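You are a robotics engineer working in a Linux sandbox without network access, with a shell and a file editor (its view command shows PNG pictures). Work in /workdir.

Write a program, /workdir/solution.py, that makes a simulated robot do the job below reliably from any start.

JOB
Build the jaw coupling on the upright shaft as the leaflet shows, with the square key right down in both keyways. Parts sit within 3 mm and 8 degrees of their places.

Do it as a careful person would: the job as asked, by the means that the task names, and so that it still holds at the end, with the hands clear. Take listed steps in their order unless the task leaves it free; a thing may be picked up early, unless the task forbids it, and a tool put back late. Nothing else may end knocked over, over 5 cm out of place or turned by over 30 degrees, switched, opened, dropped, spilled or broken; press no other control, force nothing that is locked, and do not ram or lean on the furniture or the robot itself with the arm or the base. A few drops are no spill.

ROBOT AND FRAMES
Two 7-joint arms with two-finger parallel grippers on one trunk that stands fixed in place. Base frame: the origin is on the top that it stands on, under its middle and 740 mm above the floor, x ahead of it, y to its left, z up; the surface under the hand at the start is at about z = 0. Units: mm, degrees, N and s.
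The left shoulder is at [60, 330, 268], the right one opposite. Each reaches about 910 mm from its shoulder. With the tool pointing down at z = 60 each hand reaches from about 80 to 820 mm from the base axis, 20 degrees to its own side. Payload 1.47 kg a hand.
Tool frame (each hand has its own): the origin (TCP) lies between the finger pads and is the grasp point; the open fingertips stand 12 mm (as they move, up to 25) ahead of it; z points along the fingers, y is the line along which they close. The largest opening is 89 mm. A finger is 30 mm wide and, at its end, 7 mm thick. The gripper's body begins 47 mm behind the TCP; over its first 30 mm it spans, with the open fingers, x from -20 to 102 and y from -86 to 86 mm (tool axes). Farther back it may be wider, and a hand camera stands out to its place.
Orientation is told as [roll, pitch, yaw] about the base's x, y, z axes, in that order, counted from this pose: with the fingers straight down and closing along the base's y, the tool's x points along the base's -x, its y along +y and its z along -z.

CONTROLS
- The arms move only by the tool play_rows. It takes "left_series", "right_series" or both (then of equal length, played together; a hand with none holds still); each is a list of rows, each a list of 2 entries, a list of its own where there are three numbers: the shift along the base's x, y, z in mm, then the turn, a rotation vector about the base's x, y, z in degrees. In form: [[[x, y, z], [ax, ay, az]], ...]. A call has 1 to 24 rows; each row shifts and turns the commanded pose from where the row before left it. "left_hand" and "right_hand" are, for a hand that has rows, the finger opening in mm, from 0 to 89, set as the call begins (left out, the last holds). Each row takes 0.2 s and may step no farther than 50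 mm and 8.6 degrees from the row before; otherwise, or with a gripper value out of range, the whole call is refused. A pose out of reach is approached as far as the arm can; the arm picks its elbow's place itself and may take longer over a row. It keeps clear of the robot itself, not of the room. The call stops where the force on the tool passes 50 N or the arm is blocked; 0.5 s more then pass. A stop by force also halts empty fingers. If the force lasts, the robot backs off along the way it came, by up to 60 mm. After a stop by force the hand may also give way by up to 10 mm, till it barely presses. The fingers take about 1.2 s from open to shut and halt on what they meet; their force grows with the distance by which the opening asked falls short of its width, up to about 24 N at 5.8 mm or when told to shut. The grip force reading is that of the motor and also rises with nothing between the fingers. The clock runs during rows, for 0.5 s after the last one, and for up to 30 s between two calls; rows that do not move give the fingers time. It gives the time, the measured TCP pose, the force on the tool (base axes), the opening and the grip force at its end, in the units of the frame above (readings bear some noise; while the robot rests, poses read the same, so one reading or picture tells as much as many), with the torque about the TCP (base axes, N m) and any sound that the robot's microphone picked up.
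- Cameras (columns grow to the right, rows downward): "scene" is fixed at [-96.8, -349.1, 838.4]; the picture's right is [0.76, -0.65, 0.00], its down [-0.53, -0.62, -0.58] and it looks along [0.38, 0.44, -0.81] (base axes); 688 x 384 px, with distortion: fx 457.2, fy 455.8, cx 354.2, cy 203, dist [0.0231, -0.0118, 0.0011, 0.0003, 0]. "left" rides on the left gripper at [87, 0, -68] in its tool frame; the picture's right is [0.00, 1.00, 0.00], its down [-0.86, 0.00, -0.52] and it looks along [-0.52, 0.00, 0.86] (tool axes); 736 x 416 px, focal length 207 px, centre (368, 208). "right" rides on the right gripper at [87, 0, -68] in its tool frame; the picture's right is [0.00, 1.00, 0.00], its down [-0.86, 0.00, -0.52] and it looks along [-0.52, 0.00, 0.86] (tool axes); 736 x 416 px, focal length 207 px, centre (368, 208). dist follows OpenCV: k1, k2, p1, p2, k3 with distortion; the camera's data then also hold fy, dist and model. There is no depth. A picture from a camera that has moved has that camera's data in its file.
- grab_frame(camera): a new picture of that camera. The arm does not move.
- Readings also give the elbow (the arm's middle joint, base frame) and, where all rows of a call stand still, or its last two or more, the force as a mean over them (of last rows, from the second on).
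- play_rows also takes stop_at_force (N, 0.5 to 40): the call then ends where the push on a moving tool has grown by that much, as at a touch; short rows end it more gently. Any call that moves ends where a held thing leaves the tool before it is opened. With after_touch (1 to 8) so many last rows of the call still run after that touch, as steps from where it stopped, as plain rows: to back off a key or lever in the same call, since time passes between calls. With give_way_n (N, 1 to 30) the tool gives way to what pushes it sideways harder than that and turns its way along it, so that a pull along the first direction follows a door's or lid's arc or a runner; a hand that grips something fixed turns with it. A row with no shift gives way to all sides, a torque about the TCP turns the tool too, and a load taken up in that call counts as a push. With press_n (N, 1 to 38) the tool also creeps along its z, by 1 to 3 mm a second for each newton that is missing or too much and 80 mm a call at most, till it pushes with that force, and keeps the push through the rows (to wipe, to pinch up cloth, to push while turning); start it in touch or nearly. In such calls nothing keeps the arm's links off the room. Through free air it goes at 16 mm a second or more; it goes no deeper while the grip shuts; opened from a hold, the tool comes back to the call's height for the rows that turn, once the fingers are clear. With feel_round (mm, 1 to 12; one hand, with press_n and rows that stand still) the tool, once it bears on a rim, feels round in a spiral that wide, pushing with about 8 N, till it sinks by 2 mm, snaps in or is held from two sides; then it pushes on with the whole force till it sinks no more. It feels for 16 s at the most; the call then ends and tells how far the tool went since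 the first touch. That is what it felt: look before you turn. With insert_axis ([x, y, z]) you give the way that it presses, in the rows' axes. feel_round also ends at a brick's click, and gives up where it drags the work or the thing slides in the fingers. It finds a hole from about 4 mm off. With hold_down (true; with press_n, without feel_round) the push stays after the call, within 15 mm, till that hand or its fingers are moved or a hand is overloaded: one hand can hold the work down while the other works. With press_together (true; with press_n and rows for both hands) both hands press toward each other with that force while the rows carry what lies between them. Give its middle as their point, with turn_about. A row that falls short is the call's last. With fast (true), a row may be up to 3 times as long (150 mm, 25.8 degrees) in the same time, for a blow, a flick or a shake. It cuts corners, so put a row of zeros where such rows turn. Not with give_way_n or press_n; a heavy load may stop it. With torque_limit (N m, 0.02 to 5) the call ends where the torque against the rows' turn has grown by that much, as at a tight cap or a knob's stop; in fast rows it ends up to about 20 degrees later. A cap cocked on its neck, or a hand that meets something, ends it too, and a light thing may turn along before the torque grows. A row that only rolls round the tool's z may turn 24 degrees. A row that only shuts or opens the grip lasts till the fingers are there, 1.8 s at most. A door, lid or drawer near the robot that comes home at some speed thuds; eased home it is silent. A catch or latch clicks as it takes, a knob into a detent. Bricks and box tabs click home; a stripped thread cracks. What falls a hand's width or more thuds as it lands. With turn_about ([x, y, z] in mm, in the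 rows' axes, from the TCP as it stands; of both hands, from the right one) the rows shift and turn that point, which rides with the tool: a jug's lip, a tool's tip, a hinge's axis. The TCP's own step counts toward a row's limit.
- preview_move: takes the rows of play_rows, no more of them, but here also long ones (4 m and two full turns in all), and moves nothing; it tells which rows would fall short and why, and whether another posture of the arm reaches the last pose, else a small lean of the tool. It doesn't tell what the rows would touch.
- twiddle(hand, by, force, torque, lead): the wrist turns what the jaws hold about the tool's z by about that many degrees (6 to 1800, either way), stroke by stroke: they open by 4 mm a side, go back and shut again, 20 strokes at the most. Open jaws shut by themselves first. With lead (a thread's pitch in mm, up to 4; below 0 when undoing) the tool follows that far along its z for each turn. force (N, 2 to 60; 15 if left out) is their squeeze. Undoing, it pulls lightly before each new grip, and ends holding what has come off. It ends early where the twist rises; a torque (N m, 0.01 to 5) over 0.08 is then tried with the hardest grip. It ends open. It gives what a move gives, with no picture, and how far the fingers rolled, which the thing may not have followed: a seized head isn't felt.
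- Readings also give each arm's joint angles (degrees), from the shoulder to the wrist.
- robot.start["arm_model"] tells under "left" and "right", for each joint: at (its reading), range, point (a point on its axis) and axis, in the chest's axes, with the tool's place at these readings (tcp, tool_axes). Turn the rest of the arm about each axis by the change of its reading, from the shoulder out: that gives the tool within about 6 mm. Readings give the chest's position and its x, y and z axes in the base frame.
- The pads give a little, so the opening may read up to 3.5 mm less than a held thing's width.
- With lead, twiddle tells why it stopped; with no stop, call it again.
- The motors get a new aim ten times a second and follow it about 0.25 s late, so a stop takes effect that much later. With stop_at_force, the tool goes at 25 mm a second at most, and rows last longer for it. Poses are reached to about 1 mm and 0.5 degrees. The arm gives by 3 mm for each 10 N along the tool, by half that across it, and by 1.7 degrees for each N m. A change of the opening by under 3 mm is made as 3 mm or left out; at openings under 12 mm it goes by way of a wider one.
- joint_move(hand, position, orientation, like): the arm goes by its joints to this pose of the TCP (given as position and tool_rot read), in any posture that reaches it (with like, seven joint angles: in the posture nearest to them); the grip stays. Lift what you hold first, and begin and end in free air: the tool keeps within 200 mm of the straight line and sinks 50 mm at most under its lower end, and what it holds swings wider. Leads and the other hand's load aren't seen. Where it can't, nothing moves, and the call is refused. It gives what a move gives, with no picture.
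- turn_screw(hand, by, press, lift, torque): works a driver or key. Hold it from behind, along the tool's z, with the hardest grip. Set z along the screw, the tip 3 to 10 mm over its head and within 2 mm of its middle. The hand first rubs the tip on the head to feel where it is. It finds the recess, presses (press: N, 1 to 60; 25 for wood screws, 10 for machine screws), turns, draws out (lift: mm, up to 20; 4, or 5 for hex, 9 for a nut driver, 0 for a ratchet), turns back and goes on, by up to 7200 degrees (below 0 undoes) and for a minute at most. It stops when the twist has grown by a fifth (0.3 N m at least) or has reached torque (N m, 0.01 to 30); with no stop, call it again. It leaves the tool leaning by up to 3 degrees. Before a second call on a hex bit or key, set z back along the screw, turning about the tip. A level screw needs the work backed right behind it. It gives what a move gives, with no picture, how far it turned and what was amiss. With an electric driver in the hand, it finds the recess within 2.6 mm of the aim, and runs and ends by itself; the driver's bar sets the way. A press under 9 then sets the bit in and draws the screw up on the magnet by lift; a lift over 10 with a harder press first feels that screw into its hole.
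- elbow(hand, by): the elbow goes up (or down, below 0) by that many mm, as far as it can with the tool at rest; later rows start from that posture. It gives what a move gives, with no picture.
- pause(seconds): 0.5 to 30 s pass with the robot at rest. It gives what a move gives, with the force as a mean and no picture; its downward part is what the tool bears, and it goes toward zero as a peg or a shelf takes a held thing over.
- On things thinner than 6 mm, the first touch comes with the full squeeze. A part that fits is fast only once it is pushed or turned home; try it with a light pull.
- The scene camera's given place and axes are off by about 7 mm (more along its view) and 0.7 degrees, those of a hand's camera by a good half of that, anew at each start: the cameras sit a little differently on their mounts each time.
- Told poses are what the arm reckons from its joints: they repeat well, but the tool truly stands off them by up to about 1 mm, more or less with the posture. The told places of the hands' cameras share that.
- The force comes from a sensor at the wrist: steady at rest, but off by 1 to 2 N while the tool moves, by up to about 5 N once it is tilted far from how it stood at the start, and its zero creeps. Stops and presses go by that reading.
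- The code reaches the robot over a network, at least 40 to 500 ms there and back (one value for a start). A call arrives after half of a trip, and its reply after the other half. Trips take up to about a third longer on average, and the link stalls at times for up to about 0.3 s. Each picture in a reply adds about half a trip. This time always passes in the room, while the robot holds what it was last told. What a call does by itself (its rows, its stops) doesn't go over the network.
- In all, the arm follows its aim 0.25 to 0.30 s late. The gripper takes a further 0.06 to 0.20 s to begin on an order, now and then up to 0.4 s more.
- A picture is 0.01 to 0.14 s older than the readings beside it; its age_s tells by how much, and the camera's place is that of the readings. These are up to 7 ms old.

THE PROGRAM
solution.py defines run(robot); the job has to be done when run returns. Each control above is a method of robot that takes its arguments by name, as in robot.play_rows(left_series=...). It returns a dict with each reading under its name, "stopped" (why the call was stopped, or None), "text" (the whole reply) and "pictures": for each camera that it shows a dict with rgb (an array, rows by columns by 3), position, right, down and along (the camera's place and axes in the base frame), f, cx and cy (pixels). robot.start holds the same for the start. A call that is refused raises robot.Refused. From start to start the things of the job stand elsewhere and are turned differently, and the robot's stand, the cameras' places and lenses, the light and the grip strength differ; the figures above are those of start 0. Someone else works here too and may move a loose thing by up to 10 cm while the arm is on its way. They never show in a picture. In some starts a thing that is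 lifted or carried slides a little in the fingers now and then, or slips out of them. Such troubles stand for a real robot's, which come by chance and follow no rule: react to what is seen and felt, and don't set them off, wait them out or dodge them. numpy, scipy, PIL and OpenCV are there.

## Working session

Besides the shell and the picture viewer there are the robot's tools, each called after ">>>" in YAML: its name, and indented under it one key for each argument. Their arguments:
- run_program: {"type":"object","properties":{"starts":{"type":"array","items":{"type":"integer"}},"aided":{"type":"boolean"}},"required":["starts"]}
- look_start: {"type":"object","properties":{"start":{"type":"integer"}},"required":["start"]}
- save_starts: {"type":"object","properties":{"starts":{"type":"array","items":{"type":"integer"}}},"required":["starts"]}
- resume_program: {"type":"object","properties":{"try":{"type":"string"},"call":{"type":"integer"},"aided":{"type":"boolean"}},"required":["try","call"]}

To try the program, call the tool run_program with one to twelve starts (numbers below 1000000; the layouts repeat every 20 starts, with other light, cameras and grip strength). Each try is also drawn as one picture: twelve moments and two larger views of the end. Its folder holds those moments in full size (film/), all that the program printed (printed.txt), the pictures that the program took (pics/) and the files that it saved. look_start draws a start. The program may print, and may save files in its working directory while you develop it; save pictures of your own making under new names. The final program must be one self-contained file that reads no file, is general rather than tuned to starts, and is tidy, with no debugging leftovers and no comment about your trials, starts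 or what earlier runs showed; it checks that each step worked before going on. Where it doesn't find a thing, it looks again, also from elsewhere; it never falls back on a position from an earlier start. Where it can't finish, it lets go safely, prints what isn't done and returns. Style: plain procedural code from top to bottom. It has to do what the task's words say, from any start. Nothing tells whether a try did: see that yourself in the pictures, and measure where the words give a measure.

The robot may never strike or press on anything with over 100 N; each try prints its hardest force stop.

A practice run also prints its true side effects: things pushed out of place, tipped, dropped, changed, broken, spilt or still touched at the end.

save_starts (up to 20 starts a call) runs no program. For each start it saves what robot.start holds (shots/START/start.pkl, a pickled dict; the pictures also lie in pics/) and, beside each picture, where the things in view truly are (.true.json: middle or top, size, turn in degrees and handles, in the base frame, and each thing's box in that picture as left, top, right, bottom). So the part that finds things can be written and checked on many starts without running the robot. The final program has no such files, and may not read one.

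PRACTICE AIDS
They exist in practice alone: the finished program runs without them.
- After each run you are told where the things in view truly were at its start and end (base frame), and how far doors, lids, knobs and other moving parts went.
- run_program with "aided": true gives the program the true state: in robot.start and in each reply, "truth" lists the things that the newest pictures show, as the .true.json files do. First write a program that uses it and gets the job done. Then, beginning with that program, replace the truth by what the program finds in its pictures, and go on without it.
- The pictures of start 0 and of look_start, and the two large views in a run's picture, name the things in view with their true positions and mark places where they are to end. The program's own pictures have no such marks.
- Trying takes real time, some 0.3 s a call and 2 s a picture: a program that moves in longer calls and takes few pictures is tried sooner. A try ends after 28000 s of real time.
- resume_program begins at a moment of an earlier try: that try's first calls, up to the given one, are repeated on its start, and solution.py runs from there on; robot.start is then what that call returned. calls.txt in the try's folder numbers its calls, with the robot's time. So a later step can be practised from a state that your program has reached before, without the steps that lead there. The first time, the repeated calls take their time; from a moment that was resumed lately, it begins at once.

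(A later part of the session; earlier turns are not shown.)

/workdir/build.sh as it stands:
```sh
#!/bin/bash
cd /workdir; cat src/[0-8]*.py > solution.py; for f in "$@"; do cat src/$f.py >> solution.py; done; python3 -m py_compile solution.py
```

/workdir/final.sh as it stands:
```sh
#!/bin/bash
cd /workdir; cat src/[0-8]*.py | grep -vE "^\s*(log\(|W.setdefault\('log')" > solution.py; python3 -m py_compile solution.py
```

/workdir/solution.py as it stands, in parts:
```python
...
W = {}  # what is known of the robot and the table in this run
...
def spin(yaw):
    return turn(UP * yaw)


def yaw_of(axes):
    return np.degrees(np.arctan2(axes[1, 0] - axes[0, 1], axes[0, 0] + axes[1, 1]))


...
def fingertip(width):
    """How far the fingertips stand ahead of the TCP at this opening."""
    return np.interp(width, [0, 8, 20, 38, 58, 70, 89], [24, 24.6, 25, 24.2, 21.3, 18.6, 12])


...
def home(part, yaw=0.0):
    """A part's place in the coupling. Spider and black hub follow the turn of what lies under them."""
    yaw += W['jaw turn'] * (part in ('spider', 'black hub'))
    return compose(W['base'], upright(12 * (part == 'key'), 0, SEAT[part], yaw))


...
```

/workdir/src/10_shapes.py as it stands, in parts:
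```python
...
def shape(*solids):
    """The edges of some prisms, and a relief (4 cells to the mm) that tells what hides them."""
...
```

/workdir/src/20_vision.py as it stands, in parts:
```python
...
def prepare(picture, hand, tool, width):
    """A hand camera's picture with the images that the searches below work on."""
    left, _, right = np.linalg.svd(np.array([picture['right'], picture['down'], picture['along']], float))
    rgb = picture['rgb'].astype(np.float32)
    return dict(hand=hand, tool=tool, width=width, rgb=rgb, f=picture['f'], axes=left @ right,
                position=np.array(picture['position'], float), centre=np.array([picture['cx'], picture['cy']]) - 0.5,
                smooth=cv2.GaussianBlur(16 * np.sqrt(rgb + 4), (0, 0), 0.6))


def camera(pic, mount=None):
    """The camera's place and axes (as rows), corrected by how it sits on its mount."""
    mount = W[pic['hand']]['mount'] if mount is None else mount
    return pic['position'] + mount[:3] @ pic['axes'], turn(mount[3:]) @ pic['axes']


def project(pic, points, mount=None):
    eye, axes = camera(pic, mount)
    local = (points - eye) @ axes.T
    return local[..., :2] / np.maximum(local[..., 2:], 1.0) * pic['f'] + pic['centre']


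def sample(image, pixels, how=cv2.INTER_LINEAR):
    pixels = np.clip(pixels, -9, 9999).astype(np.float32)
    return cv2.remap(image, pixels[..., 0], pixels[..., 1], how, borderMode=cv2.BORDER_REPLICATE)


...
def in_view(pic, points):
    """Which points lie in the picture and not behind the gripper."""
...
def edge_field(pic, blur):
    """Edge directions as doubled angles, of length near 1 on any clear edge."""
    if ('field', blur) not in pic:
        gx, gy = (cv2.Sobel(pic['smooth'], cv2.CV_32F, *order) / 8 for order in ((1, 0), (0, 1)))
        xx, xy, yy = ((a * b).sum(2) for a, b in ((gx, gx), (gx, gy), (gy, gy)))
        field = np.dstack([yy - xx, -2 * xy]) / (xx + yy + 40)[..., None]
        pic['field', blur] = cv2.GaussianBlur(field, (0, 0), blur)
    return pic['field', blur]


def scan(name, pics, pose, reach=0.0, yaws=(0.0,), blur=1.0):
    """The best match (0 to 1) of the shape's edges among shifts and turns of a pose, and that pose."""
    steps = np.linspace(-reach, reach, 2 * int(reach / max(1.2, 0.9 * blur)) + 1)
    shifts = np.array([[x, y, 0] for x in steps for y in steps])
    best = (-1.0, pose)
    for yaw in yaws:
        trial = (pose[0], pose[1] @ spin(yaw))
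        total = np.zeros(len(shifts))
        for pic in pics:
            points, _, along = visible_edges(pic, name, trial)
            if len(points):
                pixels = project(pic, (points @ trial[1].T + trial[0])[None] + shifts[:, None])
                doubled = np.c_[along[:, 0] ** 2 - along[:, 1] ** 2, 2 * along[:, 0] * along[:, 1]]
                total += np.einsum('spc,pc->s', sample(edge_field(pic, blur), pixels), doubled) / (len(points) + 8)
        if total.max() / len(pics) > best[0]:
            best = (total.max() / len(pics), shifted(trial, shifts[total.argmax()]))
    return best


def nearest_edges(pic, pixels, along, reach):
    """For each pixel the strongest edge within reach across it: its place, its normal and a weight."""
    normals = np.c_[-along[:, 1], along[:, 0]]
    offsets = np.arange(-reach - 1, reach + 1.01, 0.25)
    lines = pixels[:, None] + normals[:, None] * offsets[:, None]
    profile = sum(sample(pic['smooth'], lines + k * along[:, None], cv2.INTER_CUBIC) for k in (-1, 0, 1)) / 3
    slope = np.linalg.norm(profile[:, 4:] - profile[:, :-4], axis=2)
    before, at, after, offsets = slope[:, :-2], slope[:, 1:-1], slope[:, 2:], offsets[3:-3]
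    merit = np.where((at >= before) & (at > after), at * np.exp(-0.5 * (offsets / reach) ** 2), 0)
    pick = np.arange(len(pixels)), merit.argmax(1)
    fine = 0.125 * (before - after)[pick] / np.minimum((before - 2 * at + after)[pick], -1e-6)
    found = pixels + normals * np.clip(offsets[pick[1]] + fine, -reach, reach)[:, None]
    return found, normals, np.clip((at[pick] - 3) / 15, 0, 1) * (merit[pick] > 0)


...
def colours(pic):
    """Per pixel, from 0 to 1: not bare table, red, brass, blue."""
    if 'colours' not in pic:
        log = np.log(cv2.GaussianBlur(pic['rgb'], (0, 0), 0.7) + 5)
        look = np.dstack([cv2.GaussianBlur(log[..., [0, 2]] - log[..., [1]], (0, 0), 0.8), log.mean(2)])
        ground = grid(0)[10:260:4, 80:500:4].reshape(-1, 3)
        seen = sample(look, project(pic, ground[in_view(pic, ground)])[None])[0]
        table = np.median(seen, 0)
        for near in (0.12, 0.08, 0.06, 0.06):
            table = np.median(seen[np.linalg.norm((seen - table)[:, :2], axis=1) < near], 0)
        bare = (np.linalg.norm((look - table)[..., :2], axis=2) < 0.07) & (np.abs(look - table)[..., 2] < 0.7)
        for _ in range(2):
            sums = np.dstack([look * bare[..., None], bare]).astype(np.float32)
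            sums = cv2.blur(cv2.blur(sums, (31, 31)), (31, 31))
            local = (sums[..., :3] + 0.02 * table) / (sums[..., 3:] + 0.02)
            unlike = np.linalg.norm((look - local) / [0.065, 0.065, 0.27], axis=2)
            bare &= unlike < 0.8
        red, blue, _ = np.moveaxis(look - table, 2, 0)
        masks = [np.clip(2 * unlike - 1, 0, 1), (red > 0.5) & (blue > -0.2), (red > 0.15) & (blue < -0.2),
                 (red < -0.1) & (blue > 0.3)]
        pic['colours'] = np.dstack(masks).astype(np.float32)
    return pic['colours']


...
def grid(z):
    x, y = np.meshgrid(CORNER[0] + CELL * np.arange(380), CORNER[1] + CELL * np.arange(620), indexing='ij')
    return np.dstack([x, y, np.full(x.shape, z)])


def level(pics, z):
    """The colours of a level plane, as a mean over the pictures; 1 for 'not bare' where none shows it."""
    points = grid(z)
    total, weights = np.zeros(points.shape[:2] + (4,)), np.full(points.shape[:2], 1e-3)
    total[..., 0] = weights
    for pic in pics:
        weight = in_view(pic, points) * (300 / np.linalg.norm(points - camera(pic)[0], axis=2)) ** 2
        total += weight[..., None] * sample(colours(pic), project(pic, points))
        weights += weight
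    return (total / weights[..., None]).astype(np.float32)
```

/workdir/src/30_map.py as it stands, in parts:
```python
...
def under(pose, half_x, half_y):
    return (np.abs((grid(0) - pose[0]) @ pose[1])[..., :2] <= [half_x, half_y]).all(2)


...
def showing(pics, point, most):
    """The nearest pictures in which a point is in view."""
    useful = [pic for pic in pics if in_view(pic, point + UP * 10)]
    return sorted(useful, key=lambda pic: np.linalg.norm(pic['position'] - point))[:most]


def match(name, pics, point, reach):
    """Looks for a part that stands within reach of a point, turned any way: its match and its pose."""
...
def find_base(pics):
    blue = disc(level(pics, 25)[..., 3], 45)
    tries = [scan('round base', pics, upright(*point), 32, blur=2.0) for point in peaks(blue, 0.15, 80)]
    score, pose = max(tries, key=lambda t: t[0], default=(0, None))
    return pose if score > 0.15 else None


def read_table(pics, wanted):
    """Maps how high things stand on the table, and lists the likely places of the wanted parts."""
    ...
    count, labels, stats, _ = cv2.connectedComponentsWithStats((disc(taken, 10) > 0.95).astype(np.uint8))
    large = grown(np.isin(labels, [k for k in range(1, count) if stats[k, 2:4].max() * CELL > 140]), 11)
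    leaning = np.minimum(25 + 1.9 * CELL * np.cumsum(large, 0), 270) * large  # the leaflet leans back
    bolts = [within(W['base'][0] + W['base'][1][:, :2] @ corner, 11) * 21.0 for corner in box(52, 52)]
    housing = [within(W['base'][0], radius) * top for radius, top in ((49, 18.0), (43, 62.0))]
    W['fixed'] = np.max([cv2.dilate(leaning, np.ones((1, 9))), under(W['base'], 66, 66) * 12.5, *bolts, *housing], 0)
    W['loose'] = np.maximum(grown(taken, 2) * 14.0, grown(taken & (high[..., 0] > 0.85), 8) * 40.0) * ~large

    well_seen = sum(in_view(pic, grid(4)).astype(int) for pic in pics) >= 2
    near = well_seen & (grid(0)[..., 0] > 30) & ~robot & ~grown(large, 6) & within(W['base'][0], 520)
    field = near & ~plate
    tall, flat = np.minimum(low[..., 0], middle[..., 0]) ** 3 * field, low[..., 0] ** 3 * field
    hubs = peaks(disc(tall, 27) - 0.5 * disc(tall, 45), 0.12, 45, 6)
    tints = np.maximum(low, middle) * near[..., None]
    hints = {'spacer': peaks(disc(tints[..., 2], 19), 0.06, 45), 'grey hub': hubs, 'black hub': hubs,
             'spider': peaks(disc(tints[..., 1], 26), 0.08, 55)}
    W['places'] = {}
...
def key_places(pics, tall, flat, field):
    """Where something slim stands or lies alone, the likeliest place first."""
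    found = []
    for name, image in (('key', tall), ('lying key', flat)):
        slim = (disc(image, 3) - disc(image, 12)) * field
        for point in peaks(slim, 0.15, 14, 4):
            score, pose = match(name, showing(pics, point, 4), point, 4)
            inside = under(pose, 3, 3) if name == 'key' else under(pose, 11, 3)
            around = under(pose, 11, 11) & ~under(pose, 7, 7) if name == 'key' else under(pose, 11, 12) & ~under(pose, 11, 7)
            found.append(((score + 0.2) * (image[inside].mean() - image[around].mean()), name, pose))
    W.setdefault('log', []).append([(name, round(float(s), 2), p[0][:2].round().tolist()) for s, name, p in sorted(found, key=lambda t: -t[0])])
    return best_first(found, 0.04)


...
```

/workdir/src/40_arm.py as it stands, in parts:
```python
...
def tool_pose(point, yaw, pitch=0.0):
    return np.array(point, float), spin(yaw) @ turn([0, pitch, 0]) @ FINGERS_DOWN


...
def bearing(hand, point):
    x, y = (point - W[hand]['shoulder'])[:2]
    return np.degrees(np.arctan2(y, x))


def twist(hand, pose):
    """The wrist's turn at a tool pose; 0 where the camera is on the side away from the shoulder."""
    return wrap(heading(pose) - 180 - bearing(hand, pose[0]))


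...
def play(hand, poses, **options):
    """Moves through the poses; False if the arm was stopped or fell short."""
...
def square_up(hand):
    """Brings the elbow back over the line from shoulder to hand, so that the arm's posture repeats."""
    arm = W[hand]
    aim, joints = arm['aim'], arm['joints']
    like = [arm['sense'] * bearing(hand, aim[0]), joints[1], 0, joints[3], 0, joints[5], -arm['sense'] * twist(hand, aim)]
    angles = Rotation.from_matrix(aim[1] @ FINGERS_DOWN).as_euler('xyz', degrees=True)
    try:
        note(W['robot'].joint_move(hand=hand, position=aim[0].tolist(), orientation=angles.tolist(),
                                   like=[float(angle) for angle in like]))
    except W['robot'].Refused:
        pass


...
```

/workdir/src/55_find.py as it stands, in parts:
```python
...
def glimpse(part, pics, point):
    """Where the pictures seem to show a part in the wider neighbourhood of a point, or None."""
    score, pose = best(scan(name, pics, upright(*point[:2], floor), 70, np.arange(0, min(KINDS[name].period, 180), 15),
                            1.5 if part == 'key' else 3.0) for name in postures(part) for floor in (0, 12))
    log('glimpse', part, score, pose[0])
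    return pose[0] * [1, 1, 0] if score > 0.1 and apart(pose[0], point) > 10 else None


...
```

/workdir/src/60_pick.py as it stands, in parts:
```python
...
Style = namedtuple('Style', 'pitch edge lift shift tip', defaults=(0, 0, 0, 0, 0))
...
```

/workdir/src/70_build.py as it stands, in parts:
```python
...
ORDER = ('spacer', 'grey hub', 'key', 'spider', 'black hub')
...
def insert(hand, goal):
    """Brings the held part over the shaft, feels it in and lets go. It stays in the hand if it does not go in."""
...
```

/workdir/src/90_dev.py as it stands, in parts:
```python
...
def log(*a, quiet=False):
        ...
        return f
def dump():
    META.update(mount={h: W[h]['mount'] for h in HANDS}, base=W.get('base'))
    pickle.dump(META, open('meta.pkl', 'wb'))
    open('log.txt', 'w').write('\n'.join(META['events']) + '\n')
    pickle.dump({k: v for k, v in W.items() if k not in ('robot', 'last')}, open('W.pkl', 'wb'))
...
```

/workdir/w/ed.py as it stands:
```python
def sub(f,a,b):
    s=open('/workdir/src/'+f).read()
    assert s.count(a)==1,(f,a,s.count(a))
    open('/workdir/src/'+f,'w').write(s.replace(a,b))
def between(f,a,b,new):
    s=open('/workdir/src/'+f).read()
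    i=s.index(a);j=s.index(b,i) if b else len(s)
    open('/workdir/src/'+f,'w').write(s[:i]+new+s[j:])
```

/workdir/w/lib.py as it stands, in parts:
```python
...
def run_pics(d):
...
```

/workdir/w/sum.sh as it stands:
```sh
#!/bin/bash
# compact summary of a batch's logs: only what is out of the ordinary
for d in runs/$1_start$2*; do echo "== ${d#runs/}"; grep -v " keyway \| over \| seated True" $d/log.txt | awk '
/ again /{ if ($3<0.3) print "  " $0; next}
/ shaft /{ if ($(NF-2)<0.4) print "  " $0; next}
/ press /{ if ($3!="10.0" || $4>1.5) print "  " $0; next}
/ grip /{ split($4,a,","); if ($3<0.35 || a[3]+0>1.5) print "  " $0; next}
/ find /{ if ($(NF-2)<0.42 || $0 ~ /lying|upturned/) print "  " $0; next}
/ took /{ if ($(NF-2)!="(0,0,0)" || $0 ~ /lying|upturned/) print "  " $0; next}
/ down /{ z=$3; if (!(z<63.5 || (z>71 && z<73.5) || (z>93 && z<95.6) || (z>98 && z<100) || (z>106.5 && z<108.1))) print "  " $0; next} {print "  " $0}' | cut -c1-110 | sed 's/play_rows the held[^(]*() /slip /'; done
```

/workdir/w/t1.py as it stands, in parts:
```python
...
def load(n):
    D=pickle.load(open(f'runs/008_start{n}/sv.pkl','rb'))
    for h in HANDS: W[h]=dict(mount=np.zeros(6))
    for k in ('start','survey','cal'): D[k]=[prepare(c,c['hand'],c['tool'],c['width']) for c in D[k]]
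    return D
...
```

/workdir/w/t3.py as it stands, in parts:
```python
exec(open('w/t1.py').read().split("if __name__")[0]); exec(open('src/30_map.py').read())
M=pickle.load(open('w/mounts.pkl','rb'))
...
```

```bash
cd /workdir && awk 'length>120{print FNR": "$0}' solution.py; python3 - <<'EOF'
import ast,collections
src=open('/workdir/solution.py').read();t=ast.parse(src)
loads=collections.Counter(n.id for n in ast.walk(t) if isinstance(n,ast.Name) and isinstance(n.ctx,ast.Load))
for n in t.body:
    if isinstance(n,(ast.FunctionDef,ast.ClassDef)) and not loads[n.name]: print('unused',n.name)
    if isinstance(n,ast.Assign):
        for m in ast.walk(n.targets[0]):
            if isinstance(m,ast.Name) and not loads[m.id]: print('unused',m.id)
for f in ast.walk(t):
    if isinstance(f,ast.FunctionDef):
        l={n.id for n in ast.walk(f) if isinstance(n,ast.Name) and isinstance(n.ctx,ast.Load)}
        s={n.id for n in ast.walk(f) if isinstance(n,ast.Name) and isinstance(n.ctx,ast.Store)}|{a.arg for a in f.args.args}
        if s-l-{'_'}: print(f.name,s-l-{'_'})
EOF
```

```text
111:             rows += [[x, y, z, 0, 0, 1] for x, y in loop[sharp] for z in np.arange(solid['foot'] + 1.5, solid['top'] - 1)]
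496:             around = under(pose, 11, 11) & ~under(pose, 7, 7) if name == 'key' else under(pose, 11, 12) & ~under(pose, 11, 7)
503:     found = [(score, name, pose) for name, point in tries for score, pose in [match(name, showing(pics, point, 4), point, 6)]]
580: UNDER_WRIST = np.array([[x, y, -60] for x in range(-120, 121, 15) for y in range(-120, 121, 15) if np.hypot(x, y) < 121])
670:     like = [arm['sense'] * bearing(hand, aim[0]), joints[1], 0, joints[3], 0, joints[5], -arm['sense'] * twist(hand, aim)]
957: STYLES = [Style(pitch, edge, lift) for pitch in (0, -10, 10, -18, 18, -27, 27) for edge in (0, -8, 8, -12, 12) for lift in (0, 3.5)]
1013:                 ways.append((np.linalg.norm([twist(hand, grasp), twist(hand, ends[0][0]), 15 * askew]), yaw, grasp, ends))
1224:             play(hand, [(centre + spin(angle)[:, 0] * radius, spin(1.6 * radius * np.sin(np.radians(3 * angle))) @ start[1])
1258:     poses = [tool_pose(np.r_[home(part)[0][:2], top + fingertip(width)], yaw_of(W['base'][1]) + yaw) for yaw in (0, 180)]
unused run
```

```bash
cd /workdir && python3 - <<'EOF'
exec(open('/workdir/w/ed.py').read())
sub('10_shapes.py',"""            rows += [[x, y, z, 0, 0, 1] for x, y in loop[sharp] for z in np.arange(solid['foot'] + 1.5, solid['top'] - 1)]
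""","""            heights = np.arange(solid['foot'] + 1.5, solid['top'] - 1)
            rows += [[x, y, z, 0, 0, 1] for x, y in loop[sharp] for z in heights]
""")
sub('30_map.py',"""            inside = under(pose, 3, 3) if name == 'key' else under(pose, 11, 3)
            around = under(pose, 11, 11) & ~under(pose, 7, 7) if name == 'key' else under(pose, 11, 12) & ~under(pose, 11, 7)
""","""            if name == 'key':
                inside, around = under(pose, 3, 3), under(pose, 11, 11) & ~under(pose, 7, 7)
            else:
                inside, around = under(pose, 11, 3), under(pose, 11, 12) & ~under(pose, 11, 7)
""")
sub('30_map.py',"""    found = [(score, name, pose) for name, point in tries for score, pose in [match(name, showing(pics, point, 4), point, 6)]]
""","""    found = []
    for name, point in tries:
        score, pose = match(name, showing(pics, point, 4), point, 6)
        found.append((score, name, pose))
""")
sub('40_arm.py',"""UNDER_WRIST = np.array([[x, y, -60] for x in range(-120, 121, 15) for y in range(-120, 121, 15) if np.hypot(x, y) < 121])
""","""UNDER_WRIST = np.array([[x, y, -60] for x in range(-120, 121, 15) for y in range(-120, 121, 15)
                        if np.hypot(x, y) <= 120])
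""")
sub('40_arm.py',"""    aim, joints = arm['aim'], arm['joints']
    like = [arm['sense'] * bearing(hand, aim[0]), joints[1], 0, joints[3], 0, joints[5], -arm['sense'] * twist(hand, aim)]
""","""    aim, joints, sense = arm['aim'], arm['joints'], arm['sense']
    like = [sense * bearing(hand, aim[0]), joints[1], 0, joints[3], 0, joints[5], -sense * twist(hand, aim)]
""")
sub('60_pick.py',"""STYLES = [Style(pitch, edge, lift) for pitch in (0, -10, 10, -18, 18, -27, 27) for edge in (0, -8, 8, -12, 12) for lift in (0, 3.5)]
""","""STYLES = [Style(pitch, edge, lift) for pitch in (0, -10, 10, -18, 18, -27, 27) for edge in (0, -8, 8, -12, 12)
          for lift in (0, 3.5)]
""")
sub('60_pick.py',"""                ways.append((np.linalg.norm([twist(hand, grasp), twist(hand, ends[0][0]), 15 * askew]), yaw, grasp, ends))
""","""                effort = np.linalg.norm([twist(hand, grasp), twist(hand, ends[0][0]), 15 * askew])
                ways.append((effort, yaw, grasp, ends))
""")
sub('70_build.py',"""            play(hand, [(centre + spin(angle)[:, 0] * radius, spin(1.6 * radius * np.sin(np.radians(3 * angle))) @ start[1])
                        for angle in range(first, first + 180, 30)], press_n=7)
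""","""            angles = np.arange(first, first + 180, 30)
            wiggles = 1.6 * radius * np.sin(np.radians(3 * angles))
            play(hand, [(centre + spin(angle)[:, 0] * radius, spin(wiggle) @ start[1])
                        for angle, wiggle in zip(angles, wiggles)], press_n=7)
""")
sub('70_build.py',"""    poses = [tool_pose(np.r_[home(part)[0][:2], top + fingertip(width)], yaw_of(W['base'][1]) + yaw) for yaw in (0, 180)]
    pose = min(poses, key=lambda pose: abs(twist(hand, pose)))
""","""    point = np.r_[home(part)[0][:2], top + fingertip(width)]
    poses = [tool_pose(point, yaw_of(W['base'][1]) + yaw) for yaw in (0, 180)]
    pose = min(poses, key=lambda pose: abs(twist(hand, pose)))
""")
EOF
./final.sh; awk 'length>120{print FNR": "$0}' solution.py; ./build.sh 90_dev
```

```text
(no output)
```

View /workdir/runs/026_start151/film.png

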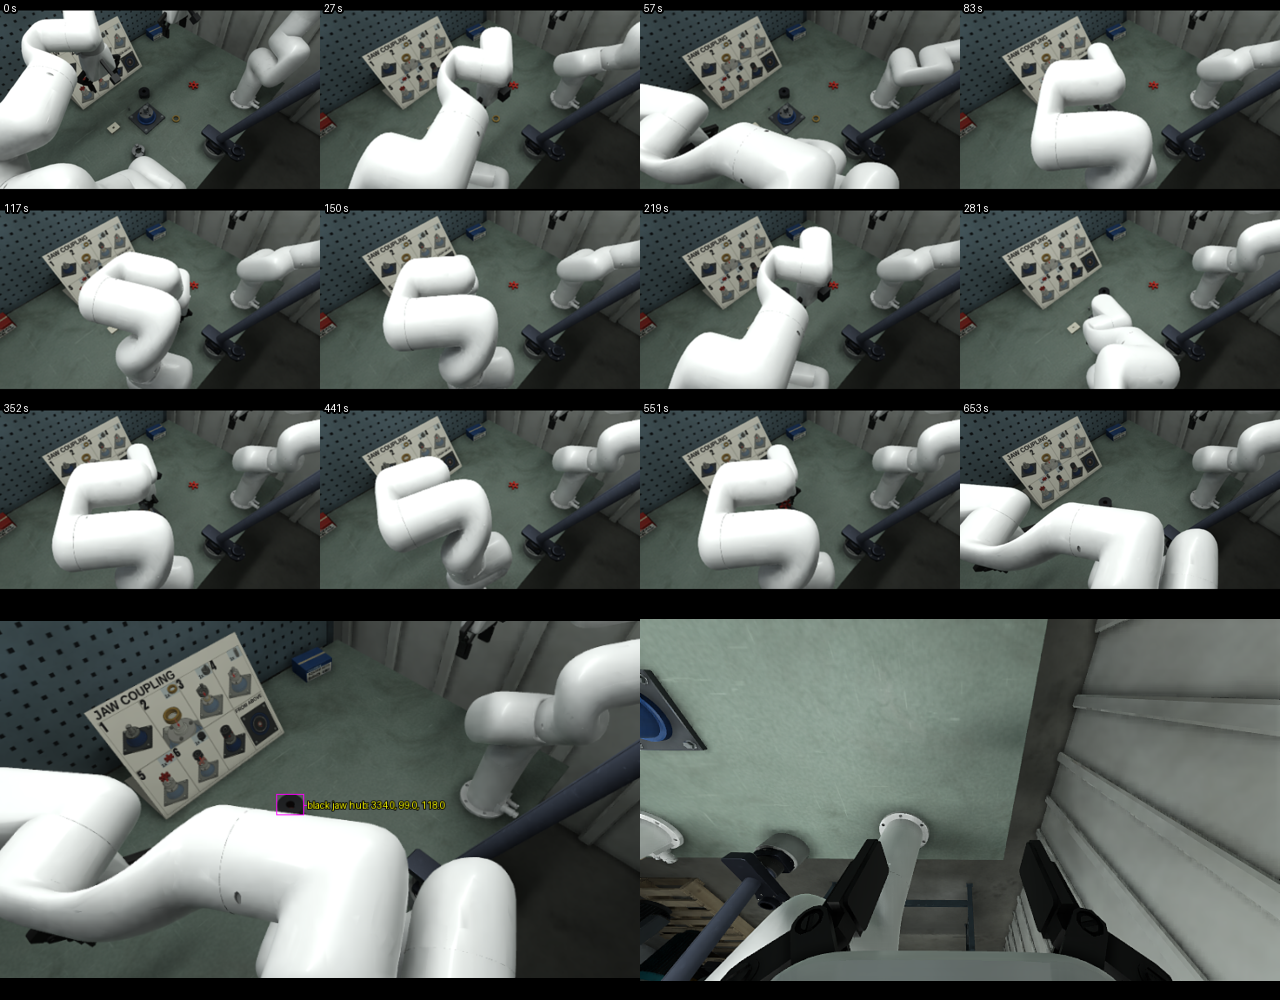

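>>> run_program:
  starts: [200,201,202,203,204,205,206,207,208,209,210,211]

```text
start 200: the program ran to its end; ended at 434 s after 255 calls; force stops 0; side effects: none; picture: runs/028_start200/film.png
truly, at the start (base frame, mm): brass spacer middle [454.0, 42.0, 5.0], turned 77.0 degrees; grey jaw hub middle [283.0, 237.0, 19.0], turned 49.0 degrees; square key middle [456.0, 163.0, 13.0], turned 145.0 degrees; red spider middle [231.0, -211.0, 7.0], turned -164.0 degrees; black jaw hub middle [213.0, -101.0, 19.0], turned -114.0 degrees; key block middle [405.0, 250.0, 6.0], turned -90.0 degrees; leaflet middle [656.0, 44.0, 133.0], turned -95.0 degrees
truly, at the end (base frame, mm): grey jaw hub middle [335.0, 100.0, 91.0], turned -90.0 degrees; red spider middle [335.0, 100.0, 105.0], turned -150.0 degrees; black jaw hub middle [336.0, 100.0, 118.0], turned -90.0 degrees; key block middle [405.0, 250.0, 6.0], turned -90.0 degrees
The coupling is built.

start 201: the program ran to its end; ended at 583 s after 363 calls; force stops 0; side effects: none; picture: runs/028_start201/film.png
truly, at the start (base frame, mm): brass spacer middle [180.0, -374.0, 5.0], turned -7.0 degrees; grey jaw hub middle [135.0, -192.0, 19.0], turned -79.0 degrees; square key middle [235.0, -135.0, 13.0], turned 77.0 degrees; red spider middle [301.0, -395.0, 7.0], turned 140.0 degrees; black jaw hub middle [384.0, -581.0, 19.0], turned 82.0 degrees; key block middle [355.0, -100.0, 6.0], turned -90.0 degrees; leaflet middle [624.0, -336.0, 133.0], turned -91.0 degrees
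truly, at the end (base frame, mm): brass spacer middle [285.0, -250.0, 67.0], turned 37.0 degrees; grey jaw hub middle [285.0, -250.0, 91.0], turned -90.0 degrees; square key middle [273.0, -250.0, 85.0], turned 3.0 degrees; red spider middle [285.0, -250.0, 105.0], turned 150.0 degrees; black jaw hub middle [286.0, -250.0, 118.0], turned -89.0 degrees; leaflet middle [624.0, -336.0, 133.0], turned -91.0 degrees
101 !! play_rows the held thing left the tool; the commanded p () (416,-376,71) -> (365,-328,78)
The coupling is built.

start 202: the program ran to its end; ended at 577 s after 332 calls; force stops 0; side effects: none; picture: runs/028_start202/film.png
truly, at the start (base frame, mm): brass spacer middle [328.0, 75.0, 5.0], turned 146.0 degrees; grey jaw hub middle [345.0, 226.0, 19.0], turned 67.0 degrees; square key middle [252.0, -13.0, 13.0], turned -145.0 degrees; red spider middle [438.0, -186.0, 7.0], turned -123.0 degrees; black jaw hub middle [343.0, -270.0, 19.0], turned 74.0 degrees; key block middle [405.0, 50.0, 6.0], turned -90.0 degrees; leaflet middle [621.0, -128.0, 133.0], turned -87.0 degrees
truly, at the end (base frame, mm): brass spacer middle [335.0, -100.0, 67.0], turned 136.0 degrees; grey jaw hub middle [335.0, -100.0, 91.0], turned -90.0 degrees; square key middle [323.0, -100.0, 85.0], turned 90.0 degrees; red spider middle [335.0, -100.0, 105.0], turned -90.0 degrees; black jaw hub middle [334.0, -100.0, 118.0], turned -90.0 degrees
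150 !! play_rows the held thing left the tool; the commanded p () (346,227,76) -> (345,226,75)
The coupling is built.

start 203: the program ran to its end; ended at 573 s after 499 calls; force stops 0; side effects: none; picture: runs/028_start203/film.png
truly, at the start (base frame, mm): brass spacer middle [98.0, -42.0, 5.0], turned 164.0 degrees; grey jaw hub middle [183.0, 270.0, 19.0], turned 69.0 degrees; square key middle [393.0, 183.0, 13.0], turned -24.0 degrees; red spider middle [397.0, -21.0, 7.0], turned 56.0 degrees; black jaw hub middle [211.0, -257.0, 19.0], turned 105.0 degrees; leaflet middle [581.0, -21.0, 133.0], turned -97.0 degrees; key block middle [355.0, 100.0, 6.0], turned -90.0 degrees
truly, at the end (base frame, mm): brass spacer middle [285.0, -50.0, 67.0], turned 103.0 degrees; grey jaw hub middle [285.0, -50.0, 91.0], turned -90.0 degrees; red spider middle [285.0, -50.0, 105.0], turned 90.0 degrees; black jaw hub middle [285.0, -51.0, 118.0], turned -90.0 degrees
The coupling is built.

start 204: the program ran to its end; ended at 585 s after 376 calls; force stops 0; side effects: none; picture: runs/028_start204/film.png
truly, at the start (base frame, mm): brass spacer middle [285.0, 122.0, 5.0], turned -95.0 degrees; grey jaw hub middle [211.0, 143.0, 19.0], turned -5.0 degrees; square key middle [492.0, 219.0, 13.0], turned 176.0 degrees; red spider middle [179.0, -152.0, 7.0], turned 102.0 degrees; black jaw hub middle [470.0, -233.0, 19.0], turned -60.0 degrees; key block middle [405.0, 150.0, 6.0], turned -90.0 degrees; leaflet middle [637.0, 57.0, 133.0], turned -96.0 degrees
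truly, at the end (base frame, mm): brass spacer middle [335.0, 0.0, 67.0], turned -108.0 degrees; grey jaw hub middle [335.0, 0.0, 91.0], turned -90.0 degrees; red spider middle [336.0, 0.0, 105.0], turned 91.0 degrees; black jaw hub middle [336.0, 0.0, 118.0], turned -89.0 degrees; key block middle [405.0, 150.0, 6.0], turned -90.0 degrees
The coupling is built.

start 205: the program ran to its end; ended at 420 s after 278 calls; force stops 0; side effects: none; picture: runs/028_start205/film.png
truly, at the start (base frame, mm): brass spacer middle [247.0, 16.0, 5.0], turned 4.0 degrees; grey jaw hub middle [434.0, -205.0, 19.0], turned 46.0 degrees; square key middle [476.0, -46.0, 13.0], turned 33.0 degrees; red spider middle [266.0, -403.0, 7.0], turned 171.0 degrees; black jaw hub middle [409.0, -474.0, 19.0], turned -55.0 degrees; key block middle [355.0, -100.0, 6.0], turned -90.0 degrees; leaflet middle [635.0, -190.0, 133.0], turned -83.0 degrees
truly, at the end (base frame, mm): brass spacer middle [285.0, -250.0, 67.0], turned -25.0 degrees; grey jaw hub middle [285.0, -250.0, 91.0], turned -90.0 degrees; red spider middle [285.0, -250.0, 105.0], turned -151.0 degrees; black jaw hub middle [285.0, -250.0, 118.0], turned -91.0 degrees
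The coupling is built.

start 206: the program ran to its end; ended at 412 s after 262 calls; force stops 0; side effects: none; picture: runs/028_start206/film.png
truly, at the start (base frame, mm): brass spacer middle [477.0, -93.0, 5.0], turned 46.0 degrees; grey jaw hub middle [467.0, 206.0, 19.0], turned 109.0 degrees; square key middle [292.0, 9.0, 13.0], turned -157.0 degrees; red spider middle [141.0, 13.0, 7.0], turned 163.0 degrees; black jaw hub middle [338.0, -239.0, 19.0], turned -139.0 degrees; key block middle [405.0, 50.0, 6.0], turned -90.0 degrees; leaflet middle [643.0, -43.0, 133.0], turned -89.0 degrees
truly, at the end (base frame, mm): grey jaw hub middle [335.0, -100.0, 91.0], turned -90.0 degrees; square key middle [323.0, -100.0, 85.0], turned 89.0 degrees; red spider middle [335.0, -100.0, 105.0], turned 149.0 degrees; black jaw hub middle [335.0, -100.0, 118.0], turned -92.0 degrees
The coupling is built.

start 207: the program ran to its end; ended at 463 s after 341 calls; force stops 0; side effects: none; picture: runs/028_start207/film.png
truly, at the start (base frame, mm): brass spacer middle [127.0, -26.0, 5.0], turned -2.0 degrees; grey jaw hub middle [314.0, 104.0, 19.0], turned -23.0 degrees; square key middle [153.0, -85.0, 13.0], turned 67.0 degrees; red spider middle [256.0, -490.0, 7.0], turned -55.0 degrees; black jaw hub middle [79.0, -201.0, 19.0], turned 136.0 degrees; leaflet middle [489.0, -187.0, 133.0], turned -78.0 degrees; key block middle [305.0, -50.0, 6.0], turned -90.0 degrees
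truly, at the end (base frame, mm): brass spacer middle [235.0, -200.0, 67.0], turned -40.0 degrees; grey jaw hub middle [235.0, -200.0, 91.0], turned -90.0 degrees; square key middle [223.0, -200.0, 85.0], turned -1.0 degrees; red spider middle [234.0, -200.0, 105.0], turned 29.0 degrees; black jaw hub middle [234.0, -200.0, 118.0], turned -91.0 degrees; leaflet middle [489.0, -187.0, 133.0], turned -78.0 degrees
The coupling is built.

start 208: the program ran to its end; ended at 448 s after 273 calls; force stops 0; side effects: none; picture: runs/028_start208/film.png
truly, at the start (base frame, mm): brass spacer middle [469.0, -68.0, 5.0], turned 78.0 degrees; grey jaw hub middle [315.0, 126.0, 19.0], turned 30.0 degrees; square key middle [500.0, 160.0, 13.0], turned -95.0 degrees; red spider middle [368.0, -161.0, 7.0], turned -136.0 degrees; black jaw hub middle [250.0, -114.0, 19.0], turned 97.0 degrees; key block middle [405.0, 150.0, 6.0], turned -90.0 degrees; leaflet middle [656.0, -68.0, 133.0], turned -84.0 degrees
truly, at the end (base frame, mm): brass spacer middle [335.0, 0.0, 67.0], turned 77.0 degrees; grey jaw hub middle [335.0, 0.0, 91.0], turned -90.0 degrees; red spider middle [336.0, 0.0, 105.0], turned -150.0 degrees; black jaw hub middle [336.0, 0.0, 118.0], turned -90.0 degrees; key block middle [405.0, 150.0, 6.0], turned -90.0 degrees
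The coupling is built.

start 209: the program ran to its end; ended at 431 s after 282 calls; force stops 0; side effects: none; picture: runs/028_start209/film.png
truly, at the start (base frame, mm): brass spacer middle [466.0, 70.0, 5.0], turned -16.0 degrees; grey jaw hub middle [215.0, 75.0, 19.0], turned -93.0 degrees; square key middle [483.0, 125.0, 13.0], turned 67.0 degrees; red spider middle [465.0, -160.0, 7.0], turned 1.0 degrees; black jaw hub middle [182.0, -175.0, 19.0], turned -160.0 degrees; key block middle [405.0, 150.0, 6.0], turned -90.0 degrees; leaflet middle [687.0, 90.0, 133.0], turned -99.0 degrees
truly, at the end (base frame, mm): brass spacer middle [335.0, 0.0, 67.0], turned -29.0 degrees; grey jaw hub middle [335.0, 0.0, 91.0], turned -91.0 degrees; red spider middle [335.0, 0.0, 105.0], turned -31.0 degrees; black jaw hub middle [335.0, 0.0, 118.0], turned -92.0 degrees; key block middle [405.0, 150.0, 6.0], turned -90.0 degrees
181 !! play_rows the held thing left the tool; the commanded p () (464,-160,72) -> (410,-92,90)
The coupling is built.

start 210: the program ran to its end; ended at 468 s after 253 calls; force stops 0; side effects: none; picture: runs/028_start210/film.png
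truly, at the start (base frame, mm): brass spacer middle [143.0, 56.0, 5.0], turned -152.0 degrees; grey jaw hub middle [416.0, -2.0, 19.0], turned -150.0 degrees; square key middle [408.0, 265.0, 13.0], turned -96.0 degrees; red spider middle [440.0, -254.0, 7.0], turned 71.0 degrees; black jaw hub middle [355.0, -121.0, 19.0], turned -180.0 degrees; key block middle [355.0, 200.0, 6.0], turned -90.0 degrees; leaflet middle [643.0, 137.0, 133.0], turned -95.0 degrees
truly, at the end (base frame, mm): brass spacer middle [285.0, 50.0, 67.0], turned -118.0 degrees; grey jaw hub middle [285.0, 50.0, 91.0], turned -91.0 degrees; red spider middle [285.0, 50.0, 105.0], turned 90.0 degrees; black jaw hub middle [286.0, 50.0, 118.0], turned -90.0 degrees; key block middle [355.0, 200.0, 6.0], turned -90.0 degrees
The coupling is built.

start 211: the program did not end by itself; ended at 72 s after 48 calls; force stops 0; side effects: none; picture: runs/028_start211/film.png
truly, at the start (base frame, mm): brass spacer middle [227.0, 5.0, 5.0], turned 34.0 degrees; grey jaw hub middle [228.0, 248.0, 19.0], turned 2.0 degrees; square key middle [435.0, 130.0, 13.0], turned 152.0 degrees; red spider middle [303.0, -224.0, 7.0], turned 122.0 degrees; black jaw hub middle [449.0, 12.0, 19.0], turned 53.0 degrees; key block middle [405.0, 250.0, 6.0], turned -90.0 degrees; leaflet middle [707.0, 87.0, 133.0], turned -87.0 degrees
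truly, at the end (base frame, mm): brass spacer middle [227.0, 5.0, 5.0], turned 34.0 degrees; grey jaw hub middle [228.0, 248.0, 19.0], turned 2.0 degrees; square key middle [435.0, 130.0, 13.0], turned 152.0 degrees; red spider middle [303.0, -224.0, 7.0], turned 122.0 degrees; black jaw hub middle [449.0, 12.0, 19.0], turned 53.0 degrees; leaflet middle [707.0, 87.0, 133.0], turned -87.0 degrees
```

```bash
cd /workdir && ls -la runs/028_start211 runs/028_start211/pics | head -50; cat runs/028_start211/printed.txt; tail -8 runs/028_start211/calls.txt; cat runs/028_start211/log.txt; free -m; uptime
```

```text
runs/028_start211:
total 1476
drwxr-xr-x   4 agent agent    4096 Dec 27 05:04 .
drwxr-xr-x 107 agent agent    4096 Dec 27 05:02 ..
-rw-r--r--   1 agent agent     991 Jan  1  1970 calls.txt
drwxr-xr-x   2 agent agent    4096 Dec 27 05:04 film
-rw-r--r--   1 agent agent 1417319 Jan  1  1970 film.png
drwxr-xr-x   2 agent agent    4096 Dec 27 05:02 pics
-rw-r--r--   1 agent agent       0 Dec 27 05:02 printed.txt
-rw-r--r--   1 agent agent   66361 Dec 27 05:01 solution.py

runs/028_start211/pics:
total 6240
drwxr-xr-x 2 agent agent   4096 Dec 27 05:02 .
drwxr-xr-x 4 agent agent   4096 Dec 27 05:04 ..
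-rw-r--r-- 1 agent agent    189 Jan  1  1970 000_left.json
-rw-r--r-- 1 agent agent 416616 Jan  1  1970 000_left.png
-rw-r--r-- 1 agent agent    193 Jan  1  1970 000_right.json
-rw-r--r-- 1 agent agent 460214 Jan  1  1970 000_right.png
-rw-r--r-- 1 agent agent    273 Jan  1  1970 000_scene.json
-rw-r--r-- 1 agent agent 385045 Jan  1  1970 000_scene.png
-rw-r--r-- 1 agent agent    194 Jan  1  1970 009_left.json
-rw-r--r-- 1 agent agent 402557 Jan  1  1970 009_left.png
-rw-r--r-- 1 agent agent    196 Jan  1  1970 013_left.json
-rw-r--r-- 1 agent agent 402079 Jan  1  1970 013_left.png
-rw-r--r-- 1 agent agent    196 Jan  1  1970 016_left.json
-rw-r--r-- 1 agent agent 406193 Jan  1  1970 016_left.png
-rw-r--r-- 1 agent agent    196 Jan  1  1970 022_right.json
-rw-r--r-- 1 agent agent 440800 Jan  1  1970 022_right.png
-rw-r--r-- 1 agent agent    196 Jan  1  1970 026_right.json
-rw-r--r-- 1 agent agent 442364 Jan  1  1970 026_right.png
-rw-r--r-- 1 agent agent    197 Jan  1  1970 030_right.json
-rw-r--r-- 1 agent agent 442851 Jan  1  1970 030_right.png
-rw-r--r-- 1 agent agent    191 Jan  1  1970 038_left.json
-rw-r--r-- 1 agent agent 418598 Jan  1  1970 038_left.png
-rw-r--r-- 1 agent agent    194 Jan  1  1970 041_left.json
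-rw-r--r-- 1 agent agent 433135 Jan  1  1970 041_left.png
-rw-r--r-- 1 agent agent    194 Jan  1  1970 046_left.json
-rw-r--r-- 1 agent agent 414742 Jan  1  1970 046_left.png
-rw-r--r-- 1 agent agent    195 Jan  1  1970 049_left.json
-rw-r--r-- 1 agent agent 408870 Jan  1  1970 049_left.png
-rw-r--r-- 1 agent agent    196 Jan  1  1970 054_left.json
-rw-r--r-- 1 agent agent 398941 Jan  1  1970 054_left.png
-rw-r--r-- 1 agent agent    199 Jan  1  1970 059_left.json
-rw-r--r-- 1 agent agent 411277 Jan  1  1970 059_left.png
41 64.2 s preview_move
42 66.5 s play_rows
43 67.5 s joint_move
44 67.7 s grab_frame
45 67.9 s preview_move
46 70.8 s play_rows
47 71.8 s joint_move
48 71.9 s grab_frame
               total        used        free      shared  buff/cache   available
Mem:            3984         339        3501          13         367        3644
Swap:              0           0           0
 05:12:26 up  4:13,  0 users,  load average: 0.72, 4.15, 4.51cat: runs/028_start211/log.txt: No such file or directory
```

```bash
cd /workdir && python3 - <<'EOF'
exec(open('/workdir/w/ed.py').read())
sub('20_vision.py',"""    rgb = picture['rgb'].astype(np.float32)
    return dict(hand=hand, tool=tool, width=width, rgb=rgb, f=picture['f'], axes=left @ right,
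                position=np.array(picture['position'], float), centre=np.array([picture['cx'], picture['cy']]) - 0.5,
                smooth=cv2.GaussianBlur(16 * np.sqrt(rgb + 4), (0, 0), 0.6))
""","""    return dict(hand=hand, tool=tool, width=width, rgb=picture['rgb'], f=picture['f'], axes=left @ right,
                position=np.array(picture['position'], float), centre=np.array([picture['cx'], picture['cy']]) - 0.5)


def smooth(pic):
    \"\"\"The picture with its dark parts lifted and its grain softened.\"\"\"
    return cv2.GaussianBlur(16 * np.sqrt(pic['rgb'].astype(np.float32) + 4), (0, 0), 0.6)
""")
sub('20_vision.py',"""    \"\"\"A hand camera's picture with the images that the searches below work on.\"\"\"""","""    \"\"\"A hand camera's picture, with where the camera and the hand stood.\"\"\"""")
sub('20_vision.py',"""    \"\"\"Edge directions as doubled angles, of length near 1 on any clear edge.\"\"\"
    if ('field', blur) not in pic:
        gx, gy = (cv2.Sobel(pic['smooth'], cv2.CV_32F, *order) / 8 for order in ((1, 0), (0, 1)))
""","""    \"\"\"Edge directions as doubled angles, of length near 127 on any clear edge; in bytes, with 128 for zero.\"\"\"
    if ('field', blur) not in pic:
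        gx, gy = (cv2.Sobel(smooth(pic), cv2.CV_32F, *order) / 8 for order in ((1, 0), (0, 1)))
""")
sub('20_vision.py',"pic['field', blur] = cv2.GaussianBlur(field, (0, 0), blur)","pic['field', blur] = (127 * cv2.GaussianBlur(field, (0, 0), blur) + 128.5).astype(np.uint8)")
sub('20_vision.py',"""                total += np.einsum('spc,pc->s', sample(edge_field(pic, blur), pixels), doubled) / (len(points) + 8)
""","""                edges = (sample(edge_field(pic, blur), pixels) - np.float32(128)) / 127
                total += np.einsum('spc,pc->s', edges, doubled) / (len(points) + 8)
""")
sub('20_vision.py',"""    profile = sum(sample(pic['smooth'], lines""","""    image = smooth(pic)
    profile = sum(sample(image, lines""")
sub('20_vision.py',"""    \"\"\"Per pixel, from 0 to 1: not bare""","""    \"\"\"Per pixel, from 0 to 255: not bare""")
sub('20_vision.py',"""        log = np.log(cv2.GaussianBlur(pic['rgb'], (0, 0), 0.7) + 5)
        look = np.dstack([cv2.GaussianBlur(log[..., [0, 2]] - log[..., [1]], (0, 0), 0.8), log.mean(2)])
""","""        light = np.log(cv2.GaussianBlur(pic['rgb'].astype(np.float32), (0, 0), 0.7) + 5)
        look = np.dstack([cv2.GaussianBlur(light[..., [0, 2]] - light[..., [1]], (0, 0), 0.8), light.mean(2)])
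""")
sub('20_vision.py',"(look - local) / [0.065, 0.065, 0.27]","(look - local) / np.float32([0.065, 0.065, 0.27])")
sub('20_vision.py',"pic['colours'] = np.dstack(masks).astype(np.float32)","pic['colours'] = (255 * np.dstack(masks)).astype(np.uint8)")
between('20_vision.py',"def level(",None,'''def level(pics, z):
    """The colours of a level plane from 0 to 1, as a mean over the pictures; 'not bare' where none shows it."""
    strips = []
    for points in np.array_split(grid(z), 10):
        total, weights = np.zeros(points.shape[:2] + (4,)), np.full(points.shape[:2], 1e-3)
        total[..., 0] = 255 * weights
        for pic in pics:
            weight = in_view(pic, points) * (300 / np.linalg.norm(points - camera(pic)[0], axis=2)) ** 2
            total += weight[..., None] * sample(colours(pic), project(pic, points))
            weights += weight
        strips.append((total / weights[..., None] / 255).astype(np.float32))
    return np.vstack(strips)


''')
sub('30_map.py',"well_seen = sum(in_view(pic, grid(4)).astype(int) for pic in pics) >= 2","well_seen = np.vstack([sum(in_view(pic, strip) for pic in pics) >= 2 for strip in np.array_split(grid(4), 10)])")
EOF
python3 w/mem.py; python3 - <<'EOF'
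import sys,time;sys.path.insert(0,'/workdir/w')
import os;os.chdir('/workdir')
exec(open('w/lib.py').read())
P=run_pics('runs/028_start211');t=time.process_time()
for _ in range(20):smooth(P[3])
print((time.process_time()-t)/20, P[3]['rgb'].dtype)
EOF
```

```text
start 10 MB peak 10 now 0.0 s
import 110 MB peak 110 now 0.6 s
pics 14 119 MB peak 119 now 0.7 s
base 194 MB peak 168 now 1.9 s
read0 253 MB peak 253 now 3.8 s
[334.66  99.35  -0.  ] 0.6221029237970669
cal 253 MB peak 253 now 5.5 s
read 279 MB peak 258 now 14.0 s
{'spacer': array([228.16,   4.68,  -0.  ]), 'grey hub': array([228.43, 248.1 ,  -0.  ]), 'spider': array([ 304.11, -222.6 ,   -0.  ]), 'black hub': array([448.73,  11.97,   0.  ]), 'key': array([435.64, 129.67,  -0.  ])}
{'rgb': ((416, 736, 3), dtype('uint8')), 'colours': ((416, 736, 4), dtype('uint8')), ('field', 2.0): ((416, 736, 2), dtype('uint8')), ('field', 1.5): ((416, 736, 2), dtype('uint8')), ('field', 1.0): ((416, 736, 2), dtype('uint8'))}
0.003139809450000003 uint8
```

```bash
cd /workdir && python3 - <<'EOF'
import pickle
S=pickle.load(open('shots/0/start.pkl','rb'));r=S['pictures']['left']['rgb'];print(type(r),r.dtype,r.flags['C_CONTIGUOUS'],r.flags['WRITEABLE'])
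EOF
cat > w/mem2.py <<'EOF'
import tracemalloc
exec(open('w/lib.py').read())
P=run_pics('runs/028_start211')
W.update({'top':62.,'handled':set(),'failed':[],'to do':list(ORDER),'main':'left'})
tracemalloc.start()
def pk(t): c,p=tracemalloc.get_traced_memory();print(t,c>>20,p>>20);tracemalloc.reset_peak()
pics=P[:8];colours(pics[0]);pk('colours');edge_field(pics[0],1.0);pk('field');level(pics,4);pk('level');W['base']=find_base(pics);pk('base');read_table(pics,[]);pk('read0')
glimpse.__globals__['log']=lambda *a,**k:None
glimpse('grey hub',P[8:10],W['base'][0]);pk('glimpse');glimpse('key',P[8:10],W['base'][0]);pk('glimpse key')
EOF
python3 w/mem2.py
```

```text
<class 'numpy.ndarray'> uint8 True True
colours 1 31
field 1 18
level 9 46
base 14 63
read0 25 127
glimpse 26 114
glimpse key 28 87
```

```bash
cd /workdir && python3 - <<'EOF'
s=open('/workdir/src/90_dev.py').read()
s=s.replace("def dump():\n","def dump():\n    import resource; log('mem', resource.getrusage(resource.RUSAGE_SELF).ru_maxrss // 1024, 'cpu', int(time.process_time()))\n")
open('/workdir/src/90_dev.py','w').write(s)
EOF
./build.sh 90_dev; w/sum.sh 028 | grep -v "glimpse" | cut -c1-90
```

```text
== 028_start200
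  153 down 96.0 (-0.1,0.2,0.2) (0.4,-0.4)
  154 rub 0.60 91.6 (0.3,-0.5,0) None
== 028_start201
  53 find spacer 0.04 (166,-363) -0.20
  71 took r spacer (-18,0,0) 38.1 (1.6,0.2,30)
  77 set spacer (0,-0.3,0.3)
  101 !! slip (416,-376,71) -> (365,-328,78)
  111 find spacer 0.05 (378,-325) 1.2
  185 took r grey hub (-10,0,0) 58.0 (2.0,-0.2,32)
  191 set grey hub (0.4,0.3,4.2)
  260 down 97.0 (-0.3,-0.1,0.4) (0.6,-0.1)
  261 rub 0.60 93.7 (0.4,0.2,0.1) None
  303 grip 0.43 (0,0.2,5.1) (0,0,0)
  307 down 105.8 (0.7,0.1,0.1) (-0.4,0.2)
== 028_start202
  60 again 0.02 (-1.2,-2.4,0)
  69 find spacer 0.01 (339,71) -0.24
  150 !! slip (346,227,76) -> (345,226,75)
  177 grip 0.44 (0,-0.8,4.6) (0,0,2.0)
  204 again 0.15 (0,-1.2,0)
  316 grip 0.62 (0,0.7,5.6) (0,0,5.7)
== 028_start203
  282 took r grey hub (-18,0,0) 58.1 (2.7,1.0,34)
  288 set grey hub (0.4,0.3,4.4)
  400 down 106.2 (0.5,-0.6,0.7) (-0.2,0)
  449 took r black hub (-10,0,0) 58.1 (2.8,0.3,40)
  455 set black hub (0.3,0.2,0)
  483 grip 0.52 (0,0.3,3.0) (0,0,-3.9)
== 028_start204
  89 find grey hub 0.26 (212,142) -95.6
  89 fallen grey hub 0.26 (212,142,0) 0.00
  167 took r grey hub (-10,0,0) 58.1 (1.5,0.4,32)
  173 set grey hub (-0.3,-0.3,0)
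  206 down 88.1 (-0.4,0.8,-2.6) (-0.2,0.1)
  207 down 88.0 (-0.5,0.6,-2.8)
  217 seated False (-0.7,-0.1) 1.6
  272 down 96.3 (-0.7,-2.1,4.2) (0.1,0)
  273 rub 0.60 91.3 (-1.9,-5.5,9.0) None
  274 down 91.5 (0.5,-3.1,3.1)
  320 down 106.2 (0.1,-0.1,0.1) (0.2,0)
== 028_start205
  150 down 95.6 (-1.2,1.4,3.0) (0.6,0.1)
  151 rub 0.60 92.7 (0.3,-0.1,0.2) None
  176 find spider 0.38 (266,-403) 19.7
  182 again 0.03 (-3.6,-2.4,0)
  191 find spider 0.07 (255,-417) 29.5
== 028_start206
  137 again 0.16 (0,0,0)
  164 down 95.9 (-1.4,-1.7,3.5) (0,0.3)
  165 rub 0.60 95.4 (-2.8,-2.6,5.1) None
  208 down 106.5 (0.1,-0.5,-0.4) (0,-0.4)
== 028_start207
  92 find lying grey hub 0.08 (312,107) 174.7
  200 down 106.2 (0.4,0,-0.5) (-0.3,-0.1)
  290 took r black hub (-18,0,0) 58.1 (5.8,0.2,41)
  295 set black hub (-0.1,-0.4,0)
== 028_start208
  181 again 0.04 (-3.6,-3.6,0)
  190 find spider 0.06 (374,-147) 46.8
== 028_start209
  181 !! slip (464,-160,72) -> (410,-92,90)
  191 find spider 0.07 (412,-97) 30.2
== 028_start210
  150 down 95.9 (0.2,-1.8,2.5) (1.7,0.1)
  151 rub 0.60 93.5 (-0.6,-2.2,4.7) None
  215 find lying black hub 0.05 (354,-124) 81.1
  242 down 97.8 (-0.6,1.0,1.8) (-0.1,-0.1)
== 028_start211grep: runs/028_start211/log.txt: No such file or directory
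```

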